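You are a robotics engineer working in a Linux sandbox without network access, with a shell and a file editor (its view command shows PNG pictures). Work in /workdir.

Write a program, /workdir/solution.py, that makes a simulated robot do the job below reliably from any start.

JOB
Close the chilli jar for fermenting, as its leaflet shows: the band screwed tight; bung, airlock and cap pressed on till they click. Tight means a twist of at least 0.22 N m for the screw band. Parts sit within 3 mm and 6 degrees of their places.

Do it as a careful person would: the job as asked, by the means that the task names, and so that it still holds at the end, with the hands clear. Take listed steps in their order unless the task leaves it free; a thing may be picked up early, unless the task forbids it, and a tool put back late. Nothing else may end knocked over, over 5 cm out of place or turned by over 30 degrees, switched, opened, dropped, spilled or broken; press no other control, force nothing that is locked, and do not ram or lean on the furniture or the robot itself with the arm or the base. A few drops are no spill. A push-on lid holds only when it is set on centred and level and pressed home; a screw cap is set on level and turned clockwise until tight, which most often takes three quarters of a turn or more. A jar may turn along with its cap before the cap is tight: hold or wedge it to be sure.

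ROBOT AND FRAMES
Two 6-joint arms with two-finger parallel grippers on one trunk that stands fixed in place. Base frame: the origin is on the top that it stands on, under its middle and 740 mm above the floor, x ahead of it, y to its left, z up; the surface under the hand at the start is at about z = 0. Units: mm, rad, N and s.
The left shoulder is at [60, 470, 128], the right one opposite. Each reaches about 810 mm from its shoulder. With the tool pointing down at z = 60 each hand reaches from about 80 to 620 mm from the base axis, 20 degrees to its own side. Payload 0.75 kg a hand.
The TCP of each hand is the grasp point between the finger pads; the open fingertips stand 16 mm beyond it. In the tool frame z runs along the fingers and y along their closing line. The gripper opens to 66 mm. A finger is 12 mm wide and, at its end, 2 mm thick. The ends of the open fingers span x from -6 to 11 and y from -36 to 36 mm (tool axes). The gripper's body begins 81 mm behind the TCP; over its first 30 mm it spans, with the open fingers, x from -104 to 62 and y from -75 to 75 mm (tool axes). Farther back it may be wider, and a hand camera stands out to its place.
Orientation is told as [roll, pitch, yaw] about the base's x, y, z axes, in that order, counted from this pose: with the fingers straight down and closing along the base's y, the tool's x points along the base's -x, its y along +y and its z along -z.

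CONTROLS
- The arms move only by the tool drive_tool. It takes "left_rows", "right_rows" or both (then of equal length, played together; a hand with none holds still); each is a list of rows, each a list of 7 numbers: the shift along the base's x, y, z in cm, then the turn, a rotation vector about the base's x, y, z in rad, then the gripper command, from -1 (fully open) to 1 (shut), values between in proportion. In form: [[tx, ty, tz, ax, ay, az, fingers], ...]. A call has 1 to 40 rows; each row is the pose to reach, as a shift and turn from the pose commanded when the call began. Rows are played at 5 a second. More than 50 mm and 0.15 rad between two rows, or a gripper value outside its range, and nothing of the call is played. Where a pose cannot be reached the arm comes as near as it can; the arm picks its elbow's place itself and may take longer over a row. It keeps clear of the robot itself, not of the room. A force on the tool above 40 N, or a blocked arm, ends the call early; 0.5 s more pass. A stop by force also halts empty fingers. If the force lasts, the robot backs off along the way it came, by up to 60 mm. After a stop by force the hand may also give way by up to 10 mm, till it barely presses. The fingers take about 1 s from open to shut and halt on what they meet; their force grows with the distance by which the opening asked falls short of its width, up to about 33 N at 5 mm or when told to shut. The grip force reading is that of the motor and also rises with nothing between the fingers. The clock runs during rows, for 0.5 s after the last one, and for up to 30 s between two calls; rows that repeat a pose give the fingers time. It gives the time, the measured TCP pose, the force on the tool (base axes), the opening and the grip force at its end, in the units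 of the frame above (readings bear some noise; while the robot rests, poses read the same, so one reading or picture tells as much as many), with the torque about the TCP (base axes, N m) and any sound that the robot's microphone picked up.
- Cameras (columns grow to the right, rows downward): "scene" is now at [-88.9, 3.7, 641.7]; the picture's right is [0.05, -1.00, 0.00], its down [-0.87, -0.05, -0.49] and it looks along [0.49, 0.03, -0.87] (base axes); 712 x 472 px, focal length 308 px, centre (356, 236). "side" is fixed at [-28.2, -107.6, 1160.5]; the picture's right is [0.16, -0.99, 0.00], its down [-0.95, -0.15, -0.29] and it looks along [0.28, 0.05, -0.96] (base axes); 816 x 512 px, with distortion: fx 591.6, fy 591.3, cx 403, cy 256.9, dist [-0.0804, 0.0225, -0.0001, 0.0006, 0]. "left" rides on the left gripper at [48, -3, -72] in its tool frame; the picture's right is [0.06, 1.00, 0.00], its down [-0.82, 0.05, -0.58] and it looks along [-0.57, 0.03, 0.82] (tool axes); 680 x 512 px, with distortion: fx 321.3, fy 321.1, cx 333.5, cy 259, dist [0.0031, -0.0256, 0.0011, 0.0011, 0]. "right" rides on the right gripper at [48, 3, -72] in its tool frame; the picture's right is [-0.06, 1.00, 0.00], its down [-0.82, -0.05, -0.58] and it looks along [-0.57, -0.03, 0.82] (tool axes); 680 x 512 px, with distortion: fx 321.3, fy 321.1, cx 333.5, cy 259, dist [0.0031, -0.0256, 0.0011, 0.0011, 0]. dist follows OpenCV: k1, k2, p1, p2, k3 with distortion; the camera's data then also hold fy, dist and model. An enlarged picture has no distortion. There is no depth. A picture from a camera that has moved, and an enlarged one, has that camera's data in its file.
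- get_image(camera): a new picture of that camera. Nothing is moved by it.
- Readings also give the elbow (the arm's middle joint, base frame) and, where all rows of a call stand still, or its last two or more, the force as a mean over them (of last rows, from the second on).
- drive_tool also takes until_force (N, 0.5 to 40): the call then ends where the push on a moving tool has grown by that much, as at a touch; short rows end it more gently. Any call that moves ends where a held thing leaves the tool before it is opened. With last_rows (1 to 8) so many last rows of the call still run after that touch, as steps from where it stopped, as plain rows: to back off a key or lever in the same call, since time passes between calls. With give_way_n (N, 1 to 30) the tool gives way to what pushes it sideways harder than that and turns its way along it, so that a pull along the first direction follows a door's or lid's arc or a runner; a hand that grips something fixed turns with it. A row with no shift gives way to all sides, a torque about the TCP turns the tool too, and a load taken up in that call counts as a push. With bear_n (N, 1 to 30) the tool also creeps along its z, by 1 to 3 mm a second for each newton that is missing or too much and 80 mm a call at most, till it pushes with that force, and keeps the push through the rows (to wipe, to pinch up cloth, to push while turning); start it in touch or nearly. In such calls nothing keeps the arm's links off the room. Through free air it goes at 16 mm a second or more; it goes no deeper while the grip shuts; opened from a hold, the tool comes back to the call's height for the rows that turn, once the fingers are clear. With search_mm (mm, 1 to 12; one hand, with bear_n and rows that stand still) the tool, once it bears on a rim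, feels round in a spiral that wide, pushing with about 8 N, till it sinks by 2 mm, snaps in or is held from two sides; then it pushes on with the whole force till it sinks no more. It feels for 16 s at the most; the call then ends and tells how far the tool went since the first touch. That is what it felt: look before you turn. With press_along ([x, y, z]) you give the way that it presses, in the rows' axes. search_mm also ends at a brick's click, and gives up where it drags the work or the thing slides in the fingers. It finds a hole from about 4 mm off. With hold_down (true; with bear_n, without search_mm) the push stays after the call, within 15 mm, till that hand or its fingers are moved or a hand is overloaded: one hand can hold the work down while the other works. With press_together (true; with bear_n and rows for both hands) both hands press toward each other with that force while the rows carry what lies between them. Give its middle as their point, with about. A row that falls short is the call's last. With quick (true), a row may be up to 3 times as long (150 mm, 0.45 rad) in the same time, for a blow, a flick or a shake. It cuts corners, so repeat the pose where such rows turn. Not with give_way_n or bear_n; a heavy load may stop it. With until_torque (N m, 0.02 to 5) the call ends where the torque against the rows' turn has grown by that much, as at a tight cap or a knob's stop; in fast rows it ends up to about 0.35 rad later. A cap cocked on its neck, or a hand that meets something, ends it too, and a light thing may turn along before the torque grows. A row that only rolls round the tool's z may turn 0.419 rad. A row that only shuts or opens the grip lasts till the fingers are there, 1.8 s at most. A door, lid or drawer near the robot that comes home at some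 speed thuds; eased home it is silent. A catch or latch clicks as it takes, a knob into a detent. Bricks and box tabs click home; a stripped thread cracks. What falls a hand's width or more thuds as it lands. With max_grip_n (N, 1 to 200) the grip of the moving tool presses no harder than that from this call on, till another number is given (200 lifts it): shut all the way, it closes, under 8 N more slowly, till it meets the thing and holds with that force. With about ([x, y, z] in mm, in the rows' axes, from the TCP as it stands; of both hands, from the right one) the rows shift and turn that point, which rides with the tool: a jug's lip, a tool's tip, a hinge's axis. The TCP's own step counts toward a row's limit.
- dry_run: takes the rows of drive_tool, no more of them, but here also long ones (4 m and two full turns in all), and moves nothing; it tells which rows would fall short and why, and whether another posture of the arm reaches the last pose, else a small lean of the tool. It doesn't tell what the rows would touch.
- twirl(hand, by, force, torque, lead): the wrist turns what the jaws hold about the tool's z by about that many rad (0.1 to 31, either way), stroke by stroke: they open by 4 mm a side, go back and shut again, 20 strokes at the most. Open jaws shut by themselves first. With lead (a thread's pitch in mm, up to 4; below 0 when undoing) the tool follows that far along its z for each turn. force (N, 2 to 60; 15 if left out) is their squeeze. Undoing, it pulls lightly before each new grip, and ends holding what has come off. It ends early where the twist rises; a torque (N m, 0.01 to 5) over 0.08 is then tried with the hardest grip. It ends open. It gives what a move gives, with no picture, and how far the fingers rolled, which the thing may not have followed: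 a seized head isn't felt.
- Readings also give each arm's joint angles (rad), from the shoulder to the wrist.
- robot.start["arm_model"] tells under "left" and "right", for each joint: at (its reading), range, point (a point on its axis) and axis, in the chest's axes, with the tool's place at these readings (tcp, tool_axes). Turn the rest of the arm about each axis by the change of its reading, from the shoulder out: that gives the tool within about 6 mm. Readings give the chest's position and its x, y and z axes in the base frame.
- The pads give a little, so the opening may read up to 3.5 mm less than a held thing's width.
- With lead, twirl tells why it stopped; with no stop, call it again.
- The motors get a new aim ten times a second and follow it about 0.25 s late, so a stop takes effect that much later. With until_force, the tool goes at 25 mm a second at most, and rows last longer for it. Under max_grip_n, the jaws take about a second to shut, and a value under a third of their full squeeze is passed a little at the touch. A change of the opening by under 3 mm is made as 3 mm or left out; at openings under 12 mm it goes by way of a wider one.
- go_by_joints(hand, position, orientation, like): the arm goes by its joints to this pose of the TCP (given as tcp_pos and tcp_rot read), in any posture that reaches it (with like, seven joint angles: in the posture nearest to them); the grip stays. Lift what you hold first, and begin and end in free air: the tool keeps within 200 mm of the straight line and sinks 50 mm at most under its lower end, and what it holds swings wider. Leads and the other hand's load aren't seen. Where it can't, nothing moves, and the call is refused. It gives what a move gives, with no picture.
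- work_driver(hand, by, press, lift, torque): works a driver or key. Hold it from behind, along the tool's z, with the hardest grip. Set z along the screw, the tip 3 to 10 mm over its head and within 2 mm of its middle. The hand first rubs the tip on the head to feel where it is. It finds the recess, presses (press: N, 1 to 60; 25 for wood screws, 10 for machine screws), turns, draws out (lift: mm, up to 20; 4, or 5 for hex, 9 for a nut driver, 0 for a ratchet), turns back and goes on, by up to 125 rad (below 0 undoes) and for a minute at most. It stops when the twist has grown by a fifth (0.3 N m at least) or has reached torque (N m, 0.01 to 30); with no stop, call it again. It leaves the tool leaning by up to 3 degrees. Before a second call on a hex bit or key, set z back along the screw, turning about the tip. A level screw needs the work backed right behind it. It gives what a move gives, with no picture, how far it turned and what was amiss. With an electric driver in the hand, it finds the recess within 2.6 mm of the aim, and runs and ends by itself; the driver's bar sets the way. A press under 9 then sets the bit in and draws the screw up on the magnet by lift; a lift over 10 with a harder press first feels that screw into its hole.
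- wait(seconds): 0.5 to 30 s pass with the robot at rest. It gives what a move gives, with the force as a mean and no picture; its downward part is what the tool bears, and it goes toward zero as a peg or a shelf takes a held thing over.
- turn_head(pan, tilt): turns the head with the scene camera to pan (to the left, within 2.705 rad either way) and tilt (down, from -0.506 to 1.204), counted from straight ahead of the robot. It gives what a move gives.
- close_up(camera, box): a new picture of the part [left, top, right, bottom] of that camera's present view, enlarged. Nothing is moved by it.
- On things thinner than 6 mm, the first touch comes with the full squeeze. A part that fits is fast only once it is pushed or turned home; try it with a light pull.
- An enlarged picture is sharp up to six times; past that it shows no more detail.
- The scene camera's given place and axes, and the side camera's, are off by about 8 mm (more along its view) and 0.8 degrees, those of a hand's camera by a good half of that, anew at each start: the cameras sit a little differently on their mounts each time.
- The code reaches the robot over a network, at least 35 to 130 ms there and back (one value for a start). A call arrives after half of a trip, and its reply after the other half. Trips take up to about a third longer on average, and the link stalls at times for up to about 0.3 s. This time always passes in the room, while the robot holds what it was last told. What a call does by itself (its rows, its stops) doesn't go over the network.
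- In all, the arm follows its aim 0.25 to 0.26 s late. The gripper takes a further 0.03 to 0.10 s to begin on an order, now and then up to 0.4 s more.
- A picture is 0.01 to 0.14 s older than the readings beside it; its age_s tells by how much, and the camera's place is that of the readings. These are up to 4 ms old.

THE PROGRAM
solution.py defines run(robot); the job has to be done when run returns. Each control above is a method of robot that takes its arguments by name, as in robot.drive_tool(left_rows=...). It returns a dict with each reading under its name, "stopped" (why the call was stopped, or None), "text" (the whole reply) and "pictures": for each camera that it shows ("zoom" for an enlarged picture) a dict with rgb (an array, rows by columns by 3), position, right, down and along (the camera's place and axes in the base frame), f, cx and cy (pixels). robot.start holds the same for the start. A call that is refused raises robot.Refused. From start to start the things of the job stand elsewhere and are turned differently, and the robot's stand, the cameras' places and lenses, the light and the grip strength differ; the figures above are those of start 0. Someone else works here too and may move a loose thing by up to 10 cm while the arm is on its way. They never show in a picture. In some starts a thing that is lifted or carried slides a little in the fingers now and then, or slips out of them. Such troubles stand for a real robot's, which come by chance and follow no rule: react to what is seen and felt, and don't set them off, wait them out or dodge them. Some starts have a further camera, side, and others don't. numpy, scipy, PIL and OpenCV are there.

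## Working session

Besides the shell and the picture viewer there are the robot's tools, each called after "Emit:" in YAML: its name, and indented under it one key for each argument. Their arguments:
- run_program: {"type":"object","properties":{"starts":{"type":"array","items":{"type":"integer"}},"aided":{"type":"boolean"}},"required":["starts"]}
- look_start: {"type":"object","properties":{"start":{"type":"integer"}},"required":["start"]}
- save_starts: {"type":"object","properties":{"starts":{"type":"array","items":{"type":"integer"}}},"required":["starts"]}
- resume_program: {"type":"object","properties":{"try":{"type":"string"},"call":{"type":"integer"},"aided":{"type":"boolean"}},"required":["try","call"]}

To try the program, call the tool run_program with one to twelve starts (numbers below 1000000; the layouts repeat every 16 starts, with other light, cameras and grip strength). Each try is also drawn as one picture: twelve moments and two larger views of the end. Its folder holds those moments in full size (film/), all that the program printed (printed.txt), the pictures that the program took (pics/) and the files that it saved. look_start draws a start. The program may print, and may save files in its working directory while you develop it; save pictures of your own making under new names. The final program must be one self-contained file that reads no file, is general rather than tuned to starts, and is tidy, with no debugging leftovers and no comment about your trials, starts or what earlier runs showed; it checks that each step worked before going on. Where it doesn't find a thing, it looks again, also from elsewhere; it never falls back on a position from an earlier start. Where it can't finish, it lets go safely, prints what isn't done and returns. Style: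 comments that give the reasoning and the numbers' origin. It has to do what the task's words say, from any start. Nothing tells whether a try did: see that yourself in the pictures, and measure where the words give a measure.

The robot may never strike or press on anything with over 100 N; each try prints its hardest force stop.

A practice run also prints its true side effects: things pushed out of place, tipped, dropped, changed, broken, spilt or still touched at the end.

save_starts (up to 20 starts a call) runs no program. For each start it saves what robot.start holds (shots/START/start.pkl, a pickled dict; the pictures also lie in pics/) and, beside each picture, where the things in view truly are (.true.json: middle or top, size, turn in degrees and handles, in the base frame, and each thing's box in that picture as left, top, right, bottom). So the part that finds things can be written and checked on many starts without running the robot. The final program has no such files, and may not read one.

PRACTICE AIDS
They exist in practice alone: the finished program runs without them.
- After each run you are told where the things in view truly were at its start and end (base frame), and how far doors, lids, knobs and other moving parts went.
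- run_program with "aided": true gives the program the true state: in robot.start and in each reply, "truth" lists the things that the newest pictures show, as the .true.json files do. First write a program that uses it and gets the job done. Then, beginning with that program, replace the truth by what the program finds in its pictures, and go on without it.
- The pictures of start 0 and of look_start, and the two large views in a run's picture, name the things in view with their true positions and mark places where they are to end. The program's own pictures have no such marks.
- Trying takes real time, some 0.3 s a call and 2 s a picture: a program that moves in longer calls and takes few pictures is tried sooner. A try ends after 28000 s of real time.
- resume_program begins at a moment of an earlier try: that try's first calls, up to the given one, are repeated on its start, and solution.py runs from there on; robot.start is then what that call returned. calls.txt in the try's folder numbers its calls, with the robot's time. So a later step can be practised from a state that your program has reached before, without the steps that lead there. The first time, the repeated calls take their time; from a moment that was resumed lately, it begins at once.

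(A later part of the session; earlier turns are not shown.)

```bash
cd /workdir; cat src/i_job.py
```

```text
# ---------------------------------------------------------------- the job

class Job(Hands):
    PITCH = 4 / (2 * np.pi)  # the band sinks by 4 mm a turn

    def __init__(self, robot):
        super().__init__(robot)
        self.twists = []  # what the wrist has read at each step of tightening the band
        self.tilt = np.zeros(3)  # the lean that sets both fingertips on the band

    def look_round(self):
        bench, views = self.bench, self.head_views(TILES)
        bench.find_holder(views)
        bench.recognise_all(views)
        for arm in self.arms:
            self.persist(self.calibrate, arm)
        bench.find_holder([bench.furnish(view) for view in views])
        for thing in bench.things.values():
            try:
                if thing.pose is None or not self.inspect(thing):
                    self.find(thing)
            except Trouble:
                self.recover()  # it is sought again when its turn comes

    # ---- planning

    def seating(self, thing, grasp):
        """Cost and tool pose for seating the part, held so."""
        part, bench = thing.part, self.bench
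        if angle(grasp.hold[:3, 2], -Z) > np.radians(part.lean + 12) or grasp.width != part.width or bench.jar.pose is None:
            return np.inf, None
        if grasp.hold[0, 2] < -0.45:  # the hand's camera would hang underneath, and not see the jar
            return np.inf, None
        goals = shifted(SPINS, bench.jar.pose[:3, 3] + Z * part.seat)
        return self.placing(grasp, goals, part.rim - part.seat + 45, bench.room(thing, bench.jar, *bench.fitted()))

    def direct(self, thing, grasps):
        """Cost and grasp of the best way straight to the seat; (inf, None) if there is none."""
        options = [(grasp.cost + self.seating(thing, grasp)[0], grasp) for grasp in grasps]
        return min([(np.inf, None), *options], key=lambda option: option[0])

    def staging(self, thing, grasps):
        """Grasp, tool pose and resting pose for setting the part down where it can be taken better.

        That hands it over to the other arm, or turns it: by a quarter each time, as the tool
        leans one way to pick it up and the other way to set it down.
        """
        room, options = self.bench.room(thing), []
        for spot, gap in self.bench.free_spots(thing):
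            ways = []
            for axis in directions([slope for slope in thing.slopes if slope < 2], 8):
                rest = thing.shape.resting(axis, spot)
                for grasp in grasps:
                    if abs(angle(grasp.hold[:3, 2], -Z) - angle(axis, Z)) < 1:
                        cost, tool = self.placing(grasp, rest @ (SPINS if axis[2] > 0.9 else SPINS[::12]), 35, room)
                        ways.append((grasp.cost + cost + 4 * angle(axis, Z) + 30 / gap, grasp, tool, rest))
            # For each way of resting only the best grasp counts, and only the three best ways are followed up.
            ways = {id(way[3]): way for way in sorted(ways, key=lambda way: -way[0]) if way[0] < np.inf}
            for cost, *way in sorted(ways.values(), key=lambda way: way[0])[:3]:
                # Where the next grasp cannot reach the seat yet, a spot near the jar is the best way on.
                onward = self.direct(thing, self.grasps(thing, way[2]))[0]
                options.append((cost + min(onward, 50 + norm(spot - self.bench.jar.former) / 30), *way))
        if not options:
            if not any(arm.held for arm in self.arms):
                self.bench.doubt(thing)
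            raise Trouble('neither hand can bring the %s nearer to its seat' % thing.name)
        return min(options, key=lambda option: option[0])[1:]

    def sweep(self, arm, tool, pivot):
        """The tool pose from which the wrist has its longest clear turn clockwise, and that turn."""
        rolls = np.arange(2.9, -2.95, -0.1)
        tools = turned(tool, np.outer(rolls - self.survey.joints(arm.side, tool)[5], Z), pivot)
        room = self.bench.room(self.bench.jar, *self.bench.fitted())
        clear = room.clearance(arm, self.survey.joints(arm.side, tools), Arm.WIDEST) > 8
        lengths = [np.argmin([*clear[k:], False]) for k in range(len(clear))]
        if max(lengths) < 6:
            raise Trouble('there is no room to turn the band')
        return tools[np.argmax(lengths)], 0.1 * (max(lengths) - 1)

    def tips_on(self, thing):
        """The arm and the tool pose that set both fingertips on the top of a part on the jar."""
        top = thing.pose[:3, 3] + Z * thing.shape.height
        room, options = self.bench.room(self.bench.jar, *self.bench.fitted()), []
        for arm, lean in itertools.product(self.arms, (0,) if thing.name == 'band' else (0, -0.25, 0.25, -0.5, 0.5)):
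            R = rot(Y * lean) @ DOWNWARD
            # A leaning fingertip touches with its lower corner; on the band the tool turns about its own axis.
            touch = TIP * Z if thing.name == 'band' else TIP - X * 5.2 * np.sign(lean)
            tools = shifted(SPINS, top) @ pose(R, -R @ touch)
            cost, tool = self.cheapest(arm, [tools, shifted(tools, Z * 35)], Arm.WIDEST, room)
            options.append((cost + 4 * abs(lean) + norm((arm.tool - tool)[:3, 3]) / 200, arm, tool))
        cost, arm, tool = min(options, key=lambda option: option[0])
        if cost == np.inf:
            raise Trouble('neither hand reaches the top of the jar')
        return arm, tool

    # ---- setting a part on

    def aim(self, arm, rim):
        """Measure the held part and the jar in one picture; return the middle of the rim that it goes onto."""
        thing, jar = arm.held, self.bench.jar
        view = arm.look(np.vstack([thing.corners(arm.tool @ arm.hold, 4), jar.corners()[8:]]))
        if not self.see_hold(arm, view):
            raise Trouble('the %s is not seen in the fingers' % thing.name)
        if in_view(view, jar.shape, jar.pose) < 0.27:  # the part hides it; the last measure stands
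            return rim
        return apply(self.measure(view, jar), Z[None] * thing.part.rim)[0]

    def set_on(self, arm, tool):
        """Carry the part over its seat, centre it by eye, and lower it till it rests there."""
        thing, part = arm.held, arm.held.part
        if thing.name == 'band':
            tool, stroke = self.sweep(arm, tool, self.bench.jar.pose[:3, 3])
        # The first look is from a little aside, or the part would hide the rim.
        aside = -unit(tool[:3, 0] * [1, 1, 0]) * 18
        self.travel(arm, self.aligned(arm, tool, self.bench.jar.pose[:3, 3] + Z * (part.rim + 45) + aside))
        rim = self.bench.jar.pose[:3, 3] + Z * part.rim
        for height in (18, 7):
            rim = self.aim(arm, rim)
            arm.go(self.aligned(arm, tool, rim + Z * height), height / 9)
        arm.go(self.aligned(arm, tool, rim + Z * 3), 0.8)
        goal = self.aligned(arm, tool, rim - Z * (part.rim - part.seat))
        if thing.name == 'float':
            # The fingers do not fit into the airlock: they stop at its rim, and the float slides in.
            goal = shifted(goal, Z * (rim[2] + 1 - apply(goal, finger_section(arm.width, 0))[:, 2].min()))
        left = arm.lower(goal)
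        # The arm is true to about 1 mm, the fits are closer. The soft seal may hang on the lip without being felt.
        for radius in (1.5, 2.5):
            if left > part.loose + 2 or (thing.name, radius) == ('seal', 1.5):
                arm.nestle(goal, radius)
                left = arm.lower(goal)
        if left > part.loose + 5:
            raise Trouble('the %s has met the rim' % thing.name)
        if thing.name == 'band':
            # The first stroke is made in the grip, which keeps the band level while its thread takes.
            for turn in np.linspace(0, stroke, 6)[1:]:
                arm.demand(arm.bear(turned(goal, -Z * turn, rim), 6, self.PITCH * stroke / 5))
            left = arm.tool[2, 3] - goal[2, 3]
        self.bench.seat(thing, max(left, 0) if part.tips else 0)
        self.let_go(arm)

    def centre(self, thing):
        """The weight lies off the middle under the jar's neck: fingers that close about the jar's axis push it there."""
        jar = self.bench.jar
        aside = unit((thing.pose - jar.pose)[:3, 3] * [1, 1, 0])
        knob = jar.pose[:3, 3] + Z * (thing.top - 5)
        tools = shifted(SPINS[np.abs(SPINS[:, :3, 1] @ aside) > 0.9], knob) @ pose(DOWNWARD, -DOWNWARD @ TIP)
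        cost, tool, arm = min(((*self.cheapest(arm, [tools, shifted(tools, Z * 35)], 26, self.bench.room(jar, thing)), arm)
                               for arm in self.arms), key=lambda each: each[0])
        if cost == np.inf:
            raise Trouble('neither hand reaches into the jar')
        self.use(arm)
        self.travel(arm, shifted(tool, Z * 35))
        there = apply(self.measure(arm.look(jar.corners()[8:]), jar), Z[None] * knob[2])[0]
        tool = shifted(tool, (there - knob) * [1, 1, 0])
        arm.open_to(26)  # the fingers then clear the neck by 2 mm
        arm.go(shifted(tool, Z * 14), 0.8)
        arm.lower(tool)
        arm.squeeze(5)
        arm.span = thing.part.width
        self.bench.seat(thing, 0)
        self.let_go(arm)

    # ---- making it fast

    def check_seat(self, thing, arm, tool):
        """Look at the part from over the jar; return the tool pose moved to where its top truly is."""
        bench, top = self.bench, thing.pose[:3, 3] + Z * thing.shape.height
        self.use(arm)
        self.travel(arm, shifted(tool, Z * 35))
        arm.open_to(Arm.WIDEST)
        view = arm.look(np.vstack([thing.corners(margin=10), bench.jar.corners()[8:]]))
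        jar = self.measure(view, bench.jar)
        clicked = thing.name in PUSH_FITS and self.is_fast(thing)  # that tells more surely than a picture
        if not clicked and not bench.on_jar(view, thing, jar, 0.2):
            thing.former = bench.jar.former
            bench.forget(thing)
        if thing.proud is None:
            raise Trouble('the %s is not in its seat' % thing.name)
        return shifted(tool, (apply(jar, Z[None] * top[2])[0] - top) * [1, 1, 0])

    def is_fast(self, thing):
        """Whether the band is tight, or as many push fits hold as there are on the jar."""
        if thing.name == 'band':
            return self.twist(2) > 0.22
        due = sum(other.name in PUSH_FITS for other in self.bench.fitted())
        return thing.name not in PUSH_FITS or sum(arm.clicks for arm in self.arms) >= due

    def press(self, thing, arm):
        """Press ever harder till it clicks, and no harder: the fits below could be prised loose.

        The robot stops itself at 40 N, and its friction reads as some 5 N.
        """
        tool = arm.tool
        for force in range(6, 35, 2):
            if not self.is_fast(thing) and arm.force[2] < 35:
                arm.demand(arm.bear(tool, force))
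                log('press', force, arm.tool[2, 3] - tool[2, 3])

    def tighten(self, thing, arm, tool, stroke):
        """One stroke on the band's top face, under a push that also keeps the jar from turning along.

        The jar's foot holds some 0.014 N m for each newton, so 28 to 33 N, short of the robot's own stop
        at 40 N, are good for well over the 0.22 N m asked; beyond that the jar slips, which spares
        the thread.
        """
        top, turn, push = apply(tool, TIP[None] * Z)[0], 0, 28
        arm.bear(turned(tool, self.tilt, top), 15)
        # A jar that slips also wanders off under the hand; then the hand is centred anew.
        while turn < stroke - 0.25 and arm.miss(tool)[0] < 3.5 and not self.is_fast(thing):
            if self.twist(1) < 0.1:
                # One fingertip alone would push the jar aside, so the hand gives way to the moment that rocks it.
                self.tilt = np.clip(self.tilt + 0.008 * arm.tool[:3, 0] * (arm.torque @ arm.tool[:3, 0]), -0.04, 0.04)
                turn += 0.25
            else:
                turn, push = turn + 0.12, min(push + 2, 33)
            push -= max(arm.force[2] - 35, 0)
            arm.demand(arm.bear(turned(turned(tool, -Z * turn, top), self.tilt, top), push))
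            self.twists.append(arm.torque[2])
            log('twist', round(turn, 2), arm.torque[2], round(arm.tool[2, 3] - tool[2, 3] + thing.proud, 1), round(arm.miss(tool)[0], 1), arm.force[2], round(push, 1), round(arm.torque @ arm.tool[:3, 0], 2), (self.tilt * 1000).round())

    def twist(self, count):
        """The mean of the highest readings, less that of the freely turning band, which takes in the wrist's friction."""
        return np.mean(sorted(self.twists)[-count:]) - min(np.median(self.twists), 0.2) if self.twists else 0

    def finish(self, thing):
        """See that the part is in its seat, and make it fast there if it is not yet."""
        arm, tool = self.tips_on(thing)
        if self.is_fast(thing):
            self.check_seat(thing, arm, tool)
            thing.home = True
            return
        if thing.name == 'band':
            tool, stroke = self.sweep(arm, tool, tool[:3, 3])
        tool = self.check_seat(thing, arm, tool)
        arm.open_to(thing.part.tips)
        arm.go(shifted(tool, Z * 12), 2)
        arm.go(shifted(tool, Z * 6), 0.8)
        arm.lower(shifted(tool, -Z * (thing.proud + 1)), 2)
        if thing.name == 'band':
            self.tighten(thing, arm, tool, stroke)
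        else:
            self.press(thing, arm)
        left = arm.tool[2, 3] - tool[2, 3] + thing.proud
        log('LEFT', left)
        arm.relax()
        arm.go(shifted(arm.tool, Z * 35), 5)
        self.bench.seat(thing, 0 if self.is_fast(thing) and left < 2 else max(left, 0))
        if thing.name in PUSH_FITS and not self.is_fast(thing):
            raise Trouble('the %s has not clicked, or a fit below it has come loose' % thing.name)
        if thing.name == 'band' and self.is_fast(thing) and left > 3.5:  # the arm reads heights to about 2 mm
            self.twists.clear()
            raise Trouble('the band has jammed above its seat')

    # ---- the order of things

    def next_step(self, thing):
        """Take the part one step on from wherever it is; return whether it is home."""
        if thing.pose is None:
            self.find(thing)
        arm = next((arm for arm in self.arms if arm.held), None)
        if arm:
            cost, tool = self.seating(thing, arm.grasp)
            if cost < np.inf and arm.fumbles < 3:
                self.set_on(arm, tool)
            else:
                self.lay_down(arm)
        elif thing.proud is not None:
            self.finish(thing)
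        elif thing.perched and thing.top < self.bench.jar.shape.height:
            self.centre(thing)
        else:
            grasps = list(self.grasps(thing, thing.pose))
            self.pick(thing, self.direct(thing, grasps)[1] or self.staging(thing, grasps)[0])
        return thing.home

    def lay_down(self, arm):
        self.put_down(arm, *self.staging(arm.held, [arm.grasp])[1:])

    def persist(self, step, subject):
        """Repeat a step till it says that it is done. A part takes up to ten; the rest are for mishaps."""
        troubles = []
        for _ in range(40):
            try:
                if self.bench.jar.pose is None:
                    self.find(self.bench.jar)
                if step(subject):
                    return
            except Trouble as trouble:
                troubles.append(trouble)
                self.recover()
                if len(troubles) == 12:
                    raise
        raise Trouble('forty steps did not bring it home')

    def withdraw(self, arm):
        """Lay down what is still held, and take the hand away."""
        for _ in range(4):
            try:
                if arm.held:
                    self.lay_down(arm)
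                return self.park(arm)
            except Trouble:
                self.recover()


def run(robot):
    job = Job(robot)
    parts = [job.bench.things[name] for name in PARTS]
    try:
        job.look_round()
        for thing in parts:
            job.persist(job.next_step, thing)
    except Trouble as trouble:
        print('Not done: %s (%s).' % (', '.join(thing.name for thing in parts if not thing.home), trouble))
    for arm in job.arms:
        job.withdraw(arm)
```

```bash
cd /workdir; cat src/h_hands.py src/e_arm.py
```

```text
# ---------------------------------------------------------------- looking, picking and putting down

class Hands:
    """Both arms at the bench. One works at a time; the other waits above its own side."""

    def __init__(self, robot):
        self.robot, start = robot, robot.start
        sides = ('left', 'right')
        chains = {side: Chain(start['arm_model'][side], np.array(start['chest position'])) for side in sides}
        mounts = {side: inv(tool_reading(start, side)) @ camera_pose(start['pictures'][side]) for side in sides}
        self.survey = Survey(chains, mounts)
        self.arms = [Arm(robot, side, self.survey) for side in sides]
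        self.bench = Bench(self.survey, self.arms)
        robot.turn_head(pan=0.15, tilt=1.1)  # the table between the arms fills the picture
        self.head = robot.get_image(camera='scene')['pictures']['scene']

    # ---- getting about

    def travel(self, arm, T):
        """Go by way of the air above the jar; before coming down near it, see that it is still in its place."""
        jar = self.bench.jar
        *over, goal = self.bench.room().route(arm, self.survey.joints(arm.side, T))
        if jar.pose is not None and norm((T - jar.pose)[:2, 3]) < 280 and arm.chain.tool(over[-1])[2, 3] > T[2, 3] + 25:
            arm.travel(over)
            over, view = [], self.head_view(jar.corners(margin=60))
            if view.shows(jar.corners(), jar.shape).mean() > 0.7:
                self.measure(view, jar)
        arm.travel([*over, goal])

    def park(self, arm):
        T = pose(DOWNWARD, arm.chain.shoulder + [240, 0, 190])
        if norm(arm.tool[:3, 3] - T[:3, 3]) > 60:
            self.travel(arm, T)

    def use(self, arm):
        for other in self.arms:
            if other is not arm:
                self.park(other)

    def calibrate(self, arm):
        """Look at the parts from differently turned and leaned poses, then at the hand's own fingers."""
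        self.use(arm)
        arm.open_to(66)
        spots = np.array([thing.middle for thing in self.bench.standing() if thing.mark is not None])
        near = spots[np.argsort(norm(spots - arm.chain.shoulder, axis=1))[:5]]
        aim = (near.mean(0) + spots[0]) / 2 * [1, 1, 0]  # the first is the jar, where precision counts most
        out = unit((aim - arm.chain.shoulder) * [1, 1, 0])
        for yaw, lean in ((-1.5, 0.15), (0, -0.3), (0, 0.15), (1.5, 0.15)):
            R = rot(Z * (np.arctan2(out[1], out[0]) + yaw)) @ rot(Y * lean) @ DOWNWARD
            sightline = R @ unit([-0.35, 0, 1])
            poses = np.array([pose(R, aim + sightline * height / sightline[2] - R @ HAND_CAMERA - out * nearer)
                              for nearer in (0, 30, -30, 60, -60, 90, -90, 130, -130, 180, 240) for height in (250, 290, 330)])
            q = self.survey.joints(arm.side, poses)
            good = (arm.chain.spare(q) > 0.05) & (self.bench.room().clearance(arm, q, 66) > 40)
            if good.any():
                self.travel(arm, poses[good.argmax()])
                self.bench.sight(arm.look())
        arm.open_to(30)
        fingers = Fingers(arm.width)
        view = arm.look(apply(arm.tool, fingers.edges(None)[0] * [1.2, 1.2, 1] + Z * 4))
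        view.blocked[:] = 0
        found = fit(view, fingers, slide(view, fingers, arm.tool, 5)[1], [2.5] * 3 + [0.02] * 3)
        if found.support > 0.4:
            self.survey.add_fingers(view, found)
            self.bench.adjust(view)
        return True

    def lookout(self, arm, spot, distances=(220, 280, 350, 450)):
        """Cost and tool pose for a look at this spot from above, well clear of everything."""
        options = [(distance / 100 + 2 * abs(lean - 0.3), R, distance) for distance in distances for lean in (0.3, 0.55, 0, -0.3)
                   for R in SPINS[::2, :3, :3] @ rot(Y * lean) @ DOWNWARD]
        poses = np.array([pose(R, spot - R @ (HAND_CAMERA + unit([-0.6, 0, 0.8]) * distance)) for _, R, distance in options])
        q = self.survey.joints(arm.side, poses)
        room, eyes = self.bench.room(), apply(poses, HAND_CAMERA[None])
        sightlines = spot + (eyes - spot) * np.linspace(0.25, 1, 12)[:, None]
        good = (arm.chain.spare(q) > 0.05) & (room.clearance(arm, q, 66) > 35) & (poses[:, 2, 3] > room.overhead)
        cost = np.array([option[0] for option in options]) + 0.3 * np.abs(q - arm.q).sum(1)
        cost += 3 * (room.gap(sightlines, np.full(12, 10.0)) < 0)
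        return np.where(good, cost, np.inf).min(), poses[np.where(good, cost, np.inf).argmin()]

    def look_down(self, spot):
        """Bring the handiest free arm's camera over this spot."""
        cost, T, arm = min(((*self.lookout(arm, spot), arm) for arm in self.arms if not arm.held), key=lambda each: each[0])
        if cost < np.inf:
            self.use(arm)
            arm.open_to(66)
            self.travel(arm, T)
            return arm

    # ---- finding

    def head_view(self, points):
        """An enlarged picture of these points from the head, with the arms marked as blocked."""
        box = frame_box(self.head, View(self.head, 'scene', None).project(points))
        picture = self.robot.close_up(camera='scene', box=box)['pictures']['zoom']
        view = self.bench.furnish(View(picture, 'scene', camera_pose(picture)))
        for arm in self.arms:
            for centre, radius in zip(*arm_balls(arm, arm.q, arm.width, arm.load)):
                pixel = np.clip(view.project(centre), -9999, 9999).astype(int).tolist()
                cv2.circle(view.blocked, pixel, int(min((radius + 8) * view.scale(centre), 999)), 1, -1)
        return view

    def head_views(self, spots):
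        """Pictures of 310 x 370 mm of the table around each spot, with the arms out of the way."""
        for arm in self.arms:
            self.park(arm)
        return [self.head_view(np.array(list(itertools.product((x - 155, x + 155), (y - 185, y + 185), [20]))))
                for x, y in spots]

    def find(self, thing):
        """Search ever more widely for a thing whose place is not known, and look at it from near by."""
        def in_views(views, reach=np.inf):
            return self.bench.recognise(views, thing, reach) and self.inspect(thing)

        def from_hand(spot):
            arm = self.look_down(np.r_[spot, 0])
            return arm and in_views([arm.look()])

        last = [] if thing.former is None else [thing.former[:2]]
        if not (last and in_views(self.head_views(last), 150) or in_views(self.head_views(TILES))
                or thing.carried and self.find_on_jar(thing) or any(map(from_hand, last + TILES))):
            raise Trouble('the %s is nowhere to be seen' % thing.name)

    def find_on_jar(self, thing):
        """A part that has left the fingers may have come down on the jar."""
        jar = self.bench.jar
        arm = self.look_down(jar.pose[:3, 3] + Z * thing.part.rim)
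        view = arm and arm.look(jar.corners(margin=35))
        return arm and self.bench.on_jar(view, thing, self.measure(view, jar), 0.4)

    def inspect(self, thing):
        """Make sure from near by that a doubtful find is the part, and of how it lies."""
        arm = not thing.sure and self.look_down(thing.middle)
        if arm:
            spot, view = thing.middle, arm.look(thing.corners(margin=35))
            self.bench.sight(view)
            self.bench.forget(thing)
            if not self.bench.recognise([view], thing, 70):
                thing.mistaken.append(spot)
        return thing.pose is not None

    def measure(self, view, thing, slack=3.0):
        """The thing's pose in this view; if it is not where it was, it is noted as moved."""
        bench = self.bench
        found = bench.sight(view).get(thing) or bench.track(view, thing, slack)
        if not found or likeness(view, thing.shape, found.pose) < 0.12:
            bench.forget(thing)
            raise Trouble('the %s is not where it was' % thing.name)
        return bench.settled(thing, found)

    # ---- choosing hand and grasp

    def cheapest(self, arm, stations, width, room, handicap=0):
        """Cost and first pose of the best of several alternatives; stations are the tool poses that each passes."""
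        q = self.survey.joints(arm.side, np.array(stations))
        spare = arm.chain.spare(q).min(0)
        cost = np.full(len(spare), np.inf)
        good = spare > 0.02
        if good.any():
            gap = room.clearance(arm, q[:, good], width).min(0)
            cost[good] = np.where(gap > 2, 30 / np.maximum(gap, 1), np.inf) + 0.3 / (spare[good] + 0.1)
            cost[good] += 0.25 * np.abs(q[0, good, 5]) + 0.5 * np.abs(q[0, good, 3])
            # What has gone wrong once is tried another way.
            cost += handicap + 2 * sum(norm(q[0] - mishap, axis=1) < 0.5 for mishap in arm.mishaps)
        return cost.min(), stations[0][cost.argmin()]

    def grasps(self, thing, T):
        """The ways to take the thing at the pose T: for each arm and each lean of the tool to its axis, the best."""
        bench, part = self.bench, thing.part
        room = bench.room(thing, *([bench.jar, *bench.fitted()] if thing.perched else []))
        slope = np.degrees(angle(T[:3, 2], Z))
        level = T[2, 3] - thing.shape.depth(np.radians(slope))
        # The fingers close along a level line, or 15 degrees off it if the hand is in a tight spot.
        slant = np.abs((T @ SPINS)[:, 2, 1])
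        starts, handicap = (T @ SPINS)[slant < 0.3], 15 * slant[slant < 0.3]
        for arm, lean in itertools.product(self.arms, range(-180, 180, 10)):
            R = rot(Y * np.radians(lean)) @ DOWNWARD
            if slope < 30 and abs(lean) <= part.lean:
                width, tip = part.width, Z * (part.grip + 0.06 * abs(lean))
                tip = tip + Y * (thing.shape.radius - width / 2) * (thing.name == 'seal')
            elif part.waist and abs(abs(lean) - slope) < 55:
                width, tip = part.waist[1], Z * part.waist[0] + R[:, 2] * min(thing.shape.height / 5, 6)
                # The fingertip is 10 mm wide; leaning, its corner has to stay off the table.
                low = apply(T, tip[None])[0, 2] - level - 5 * np.sin(np.radians(abs(abs(lean) - slope)))
                tip = tip - R[:, 2] * max(1.5 - low, 0)
            else:
                continue
            # The band will turn with the wrist, so its axis is the tool's own.
            hold = inv(pose(R, tip - R @ (TIP * (Z if thing.name == 'band' else 1))))
            tools = starts @ inv(hold)
            stations = [tools, tools @ pose(origin=-Z * 70), shifted(tools, Z * 35)]
            cost, tool = self.cheapest(arm, stations, opening(width), room, handicap)
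            if cost < np.inf:
                yield Grasp(cost + 0.06 * min(abs(lean), 45) + 0.01 * abs(lean), arm, hold, width, tool)

    def placing(self, grasp, goals, rise, room):
        """Cost and tool pose for setting a part, held so, at the best of these goals."""
        tools = goals @ inv(grasp.hold)
        return self.cheapest(grasp.arm, [tools, shifted(tools, Z * rise)], min(grasp.width + 8, Arm.WIDEST), room)

    # ---- picking

    def approach(self, thing, grasp):
        """Come near in two steps, measuring the thing anew at each; return the tool pose that takes it."""
        arm, tool = grasp.arm, grasp.tool
        self.use(arm)
        arm.open_to(66)
        self.travel(arm, tool @ pose(origin=-Z * 70))
        for back in (30, 17):
            view = arm.look(thing.corners(margin=8) if back < 30 else None)
            T, planned = self.measure(view, thing, back / 2), tool @ grasp.hold
            other = self.bench.turned_over(view, thing, T) if back < 30 and not thing.perched else None
            if other is not None:
                self.bench.set_down(thing, *self.bench.grounded(view, thing, other))
                raise Trouble('the %s lies the other way round' % thing.name)
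            if abs(T[2, 2]) < 0.87:
                tool = turned(tool, swing(unit(planned[:3, 2] * [1, 1, 0]), unit(T[:3, 2] * [1, 1, 0])), planned[:3, 3])
            tool = shifted(tool, T[:3, 3] - planned[:3, 3])
            if back < 30:
                arm.open_to(opening(grasp.width))
            arm.go(tool @ pose(origin=-Z * back), back / 20)
        return tool

    def pick(self, thing, grasp):
        arm = grasp.arm
        tool = self.approach(thing, grasp)
        arm.go(tool @ pose(origin=-Z * 6), 1.5)
        arm.go(shifted(tool, Z * 1.5), 0.8)
        arm.lower(tool)
        arm.squeeze(thing.part.squeeze)
        if not 0.5 * grasp.width < arm.width < grasp.width + 4:
            raise Trouble('the fingers have not closed on the %s' % thing.name)
        arm.held, arm.hold, arm.span, arm.fumbles = thing, grasp.hold, grasp.width, 0
        thing.mark, thing.carried, thing.perched = None, True, False
        arm.go(shifted(arm.tool, Z * 35), 5)

    def see_hold(self, arm, view):
        """Measure how the part really sits between the fingers; it may have slid, or swung about their line."""
        def best_fit(guesses, reach):
            T = max((slide(view, shape, guess, reach) for guess in guesses), key=lambda each: each[0])[1]
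            return fit(view, shape, T, [2] * 3 + [0.08] * 2)

        shape, held = arm.held.shape, arm.tool @ arm.hold
        self.bench.furnish(view)
        pivot = apply(arm.tool, TIP[None] - Z * 3)[0]
        # A slide along the line of sight changes only its size in the picture, so several depths are tried.
        found = best_fit([shifted(held, unit(pivot - view.eye) * depth) for depth in range(-9, 10, 3)], 8)
        if found.support < 0.4:
            swung = max((best_fit([turned(held, arm.tool[:3, 1] * turn, pivot)], 15)
                         for turn in (0, -0.25, 0.25, -0.5, 0.5, -0.8, 0.8)), key=lambda other: other.support)
            # Against a busy background any pose finds edges, so it has to be clearly the better one.
            found = swung if swung.support > found.support + 0.15 else found
        if found.support > 0.25:
            arm.hold = inv(arm.tool) @ found.pose
            self.bench.furnish(view)
            if angle(found.pose[:3, 2], held[:3, 2]) > 0.2:
                raise Trouble('the %s has swung in the fingers' % arm.held.name)
        return found.support > 0.25

    def aligned(self, arm, tool, origin, axis=Z):
        """The tool pose near this one that puts the held part's origin and axis here."""
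        T = tool @ arm.hold
        return shifted(turned(tool, swing(T[:3, 2], axis), T[:3, 3]), origin - T[:3, 3])

    def let_go(self, arm):
        """Open by 4 mm a side, or to 14 mm (below 12 the gripper goes by way of a wider opening), and draw back."""
        arm.relax()
        arm.held = None
        arm.open_to(max(arm.span + 8, 14))
        arm.go(arm.tool @ pose(origin=-Z * 40), 5)

    def put_down(self, arm, tool, rest):
        """Set the held part on the table, in the pose rest."""
        thing = arm.held
        self.travel(arm, shifted(tool, Z * 35))
        self.see_hold(arm, arm.look(thing.corners(arm.tool @ arm.hold, 8)))
        tool = self.aligned(arm, tool, rest[:3, 3], rest[:3, 2])
        arm.go(shifted(tool, Z * 7), 1.5)
        arm.lower(tool)
        self.bench.set_down(thing, rest, 0, doubt=3)
        self.let_go(arm)

    def recover(self):
        """After a mishap: note what has been lost, and get the fingers clear of what they were at."""
        for arm in self.arms:
            if arm.held and arm.empty:
                arm.held.former = (arm.tool @ arm.hold)[:3, 3] * [1, 1, 0]
                self.bench.forget(arm.held)
                arm.held = None
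            arm.fumbles += 1
            arm.mishaps.append(arm.q)
            arm.relax()
            if not arm.held and arm.grip == 1:
                arm.open_to(max(arm.width + 8, 14))
            if arm.tool[2, 3] < self.bench.room().overhead + 40:
                arm.glide(shifted(arm.tool, Z * 40) if arm.held else arm.tool @ pose(origin=-Z * 40))


HAND_CAMERA = np.array([48.0, 0, -72])  # in the tool frame
TILES = list(itertools.product((150, 380), (115, 400, -170)))  # middles of overlapping pictures of the table


def opening(width):
    return min(width + 18, Arm.WIDEST)


# ---------------------------------------------------------------- moving one arm

def tool_reading(reply, side):
    axes = Rotation.from_euler('xyz', reply[side + '_tcp_rot']).as_matrix() @ DOWNWARD
    return pose(axes, np.array(reply[side + '_tcp_pos']))


Grasp = namedtuple('Grasp', 'cost arm hold width tool')  # hold: the part's pose in the tool frame


class Arm:
    """Moves the true tool along true paths, through joints that stick."""

    # A joint follows its aim only once the aim leads by this much (found by stepping to and fro).
    STICTION = np.array([4.5, 8.5, 7.5, 2.0, 2.5, 4.0]) / 1000
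    DROOP = np.array([0, 14, 11, 0, 0, 0]) / 1000  # and gravity holds it this far past its aim
    STIFFNESS = np.array([43, 265, 227, 10, 37, 10.4])  # N m per rad between a joint and its aim
    WIDEST = 66.0

    def __init__(self, robot, side, survey):
        self.robot, self.side, self.survey, self.chain = robot, side, survey, survey.chains[side]
        self.lead = np.zeros(6)  # how far each joint's aim is ahead of it, within its stiction
        self.strain = np.zeros(6)  # and how much farther, while the tool pushes on something
        self.q = self.chain.solve(tool_reading(robot.start, side))
        self.grip, self.gripped = -1.0, 0.0  # the gripper's command, and its opening when it last took hold
        self.held, self.hold = None, None  # the thing in the fingers, and its pose in the tool frame
        self.span = 0.0  # its width there, unsqueezed
        self.clicks = 0  # push fits heard to take, less those heard to come loose again
        self.fumbles, self.mishaps = 0, []  # mishaps in this hold, and the joint angles of all so far
        self.note(robot.start)

    @property
    def tool(self):
        return self.survey.tool(self.side, self.q)

    @property
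    def grasp(self):
        return Grasp(0, self, self.hold, self.span, self.tool)

    @property
    def load(self):
        """The held thing as balls in the tool frame."""
        return np.c_[self.held.corners(self.hold), np.full(16, 2.0)] if self.held else np.zeros((0, 4))

    @property
    def empty(self):
        """Fingers that have lost their thing close; on a soft one they only creep by a little."""
        return self.width < 0.5 * self.gripped

    def note_joints(self, q):
        self.lead = np.clip(self.lead - (q - self.q), -self.STICTION, self.STICTION)
        self.q = q

    def note(self, reply):
        self.note_joints(self.chain.solve(tool_reading(reply, self.side)))
        self.width = reply[self.side + '_grip_width']
        self.force = np.array(reply.get(self.side + '_mean force', reply[self.side + '_wrist_force']))
        self.torque = np.array(reply[self.side + '_torque'])
        heard = str(reply.get('heard'))
        self.clicks += heard.count('click') + heard.count('snap') - heard.count('pop')

    def drive(self, rows, **options):
        """rows: shifts in mm and rotation vectors."""
        rows = [[*map(float, row[:3] / 10), *map(float, row[3:]), float(self.grip)] for row in np.array(rows, float)]
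        try:
            reply = self.robot.drive_tool(**{self.side + '_rows': rows}, **options)
        except self.robot.Refused as refusal:
            reply = {**self.robot.wait(seconds=0.5), 'stopped': str(refusal)}
        self.note(reply)
        return reply

    def play(self, path, push=None, **options):
        """Run through these joint angles, one a row, with each aim leading its joint's motion.

        With push (a force), the aims are set off as far as the joints will give under that force,
        so that the tool presses that way and no other.
        """
        start, lead, aims = self.q, self.lead, []
        origin = self.chain.tool(start + lead + self.strain - self.DROOP)
        strain = np.zeros(6) if push is None else self.levers() @ push / self.STIFFNESS
        for k, (q, step) in enumerate(zip(path, np.diff([start, *path], axis=0) + (strain - self.strain) / len(path))):
            lead = lead + (np.sign(step) * self.STICTION - lead) * np.minimum(np.abs(step) / 0.0008, 1) ** 2
            aims.append(q + lead + self.strain + (strain - self.strain) * (k + 1) / len(path) - self.DROOP)
        aim, aims = aims[-1], self.chain.tool(aims + aims[-1:])
        self.lead = lead + path[-1] - start  # note() takes off what the joints really did
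        reply = self.drive(np.c_[aims[:, :3, 3] - origin[:3, 3], rotvec(aims[:, :3, :3] @ origin[:3, :3].T)], **options)
        # A joint that has come along is at the edge of its stiction, whatever the sums say.
        dragged = (np.abs(self.q - start) > 0.004) & (np.abs(lead) > 0.99 * self.STICTION)
        self.lead = np.where(dragged, lead, self.lead)
        self.strain = np.zeros(6) if push is None or reply['stopped'] else aim + self.DROOP - self.q - self.lead
        return reply

    def levers(self):
        """How far the TCP moves for each joint, in metres per rad."""
        return (self.chain.tool(self.q + 1e-4 * np.eye(6)) - self.chain.tool(self.q))[:, :3, 3] * 10

    def spaced(self, corners, pace):
        """Joint angles along a polyline, at most pace mm and 0.1 rad of the tool's motion apart."""
        fine = np.vstack([np.linspace(a, b, 30) for a, b in zip(corners, corners[1:])])
        T = self.chain.tool(fine)
        turns = norm(rotvec(T[1:, :3, :3] @ np.swapaxes(T[:-1, :3, :3], 1, 2)), axis=1)
        rows = np.r_[0, np.cumsum(np.maximum(norm(np.diff(T[:, :3, 3], axis=0), axis=1) / pace, turns / 0.1) + 1e-9)]
        n = int(rows[-1]) + 1
        # The first and last rows are half as long, for a soft start and stop.
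        marks = np.r_[(np.arange(n) + 0.5) * rows[-1] / n, rows[-1]]
        return np.stack([np.interp(marks, rows, joint) for joint in fine.T], 1)

    def travel(self, corners):
        """Go through free air. A call lands some 4 % of its length off, so a long way ends with a short call."""
        path = self.spaced([self.q, *corners], 35)
        ends = [*range(20, len(path) - 4, 20), *([len(path) - 3] if len(path) > 6 else [])]
        for piece in np.split(path, ends):
            self.demand(self.play(self.spaced([self.q, piece[0]], 25)[:-1].tolist() + piece.tolist()))

    def glide(self, T, pace=15.0, **options):
        """One straight move of the true tool to the pose T."""
        here = self.tool
        shift, turn = T[:3, 3] - here[:3, 3], rotvec(T[:3, :3] @ here[:3, :3].T)
        n = int(max(norm(shift) / pace, norm(turn) / 0.08, 4 * ('push' in options or self.strain.any()))) + 1
        share = np.arange(1, n + 1)[:, None] / n
        poses = pose(rot(share * turn) @ here[:3, :3], here[:3, 3] + share * shift)
        return self.play(self.survey.joints(self.side, poses), **options)

    def miss(self, T):
        """How far the tool is from T: sideways and in height (mm), and turned (rad)."""
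        off = T[:3, 3] - self.tool[:3, 3]
        return norm(off[:2]), abs(off[2]), norm(rotvec(T[:3, :3] @ self.tool[:3, :3].T))

    def go(self, T, within=2.0, pace=15.0):
        for _ in range(5):
            self.demand(self.glide(T, pace))
            sideways, height, turn = self.miss(T)
            if sideways < within and height < within + 0.5 and turn < 0.01 + 0.005 * within:
                return
        if max(sideways, height) > within + 3:
            raise Trouble('the %s arm does not get to its pose' % self.side)

    def lower(self, T, push=0.0):
        """Sink to T from above, 4 mm at a time, so that a touch stays gentle; return the height that is left."""
        heights = [self.tool[2, 3] - T[2, 3]]
        while heights[-1] > 0.6 and (len(heights) < 3 or heights[-3] - heights[-1] > 1):
            self.demand(self.glide(shifted(T, Z * max(heights[-1] - 4, 0)), 5, push=-Z * push))
            heights.append(self.tool[2, 3] - T[2, 3])
        return heights[-1]

    def nestle(self, T, radius):
        """Circle twice about T under a light push, so that a part that rests on an edge slips in."""
        turns = np.linspace(0, 4 * np.pi, 19)[1:]
        around = spin(Z, turns)[..., 0] * radius * np.minimum(np.minimum(turns, turns[-1] - turns) / 2, 1)[:, None]
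        height = max(self.tool[2, 3] - T[2, 3] - 2, 0)
        self.demand(self.play(self.survey.joints(self.side, shifted(T, around + Z * height)), -Z * 2))

    def bear(self, T, push, drop=0.4):
        """Push down with this force; the tool keeps to T but for its height, which is the work's."""
        return self.glide(shifted(T, Z * (self.tool[2, 3] - T[2, 3] - drop)), 4, push=-Z * push)

    def relax(self):
        """Bring each aim back to its joint; a strained arm would spring aside when the fingers open."""
        if self.strain.any():
            origin, aim = self.chain.tool(np.array([self.q + self.lead + self.strain, self.q]) - self.DROOP)
            self.lead, self.strain = np.zeros(6), np.zeros(6)
            self.drive(np.outer([0.25, 0.5, 0.75, 1, 1], np.r_[(aim - origin)[:3, 3], rotvec(aim[:3, :3] @ origin[:3, :3].T)]))

    def demand(self, reply):
        if self.held and self.empty:
            raise Trouble('the %s has left the fingers' % self.held.name)
        if reply['stopped']:
            raise Trouble('the %s arm was stopped: %s' % (self.side, reply['stopped']))

    def open_to(self, width):
        self.grip = np.clip(1 - 2 * width / self.WIDEST, -1, 1)
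        return self.drive(np.zeros((2, 6)))

    def squeeze(self, force):
        self.grip = 1.0
        self.drive(np.zeros((4, 6)), max_grip_n=force)
        self.gripped = self.width

    def look(self, points=None):
        """A picture from this hand; an enlarged one if there are points to frame."""
        if points is None:
            picture = self.robot.get_image(camera=self.side)['pictures'][self.side]
        else:
            lens = self.robot.start['pictures'][self.side]
            local = apply(inv(self.survey.camera(self.side, self.q)), points)
            box = frame_box(lens, [lens['cx'], lens['cy']] + lens['f'] * local[:, :2] / np.maximum(local[:, 2:], 1))
            picture = self.robot.close_up(camera=self.side, box=box)['pictures']['zoom']
        self.note_joints(self.chain.solve(camera_pose(picture) @ inv(self.survey.mounts[self.side])))
        view = View(picture, self.side, self.q)
        view.pose = self.survey.camera(self.side, self.q)
        Fingers(self.width).cover(view, self.tool)
        return view


def frame_box(lens, pixels):
    """A box of the picture's own proportions around these pixels, enlarging five times at most."""
    size = np.array(lens['rgb'].shape[1::-1])
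    low, high = np.clip(pixels.min(0), 0, size), np.clip(pixels.max(0), 0, size)
    half = np.clip(((high - low) / size).max(), 0.2, 1) * size / 2
    middle = np.clip((low + high) / 2, half, size - half)
    return [int(v) for v in (*(middle - half), *(middle + half))]
```

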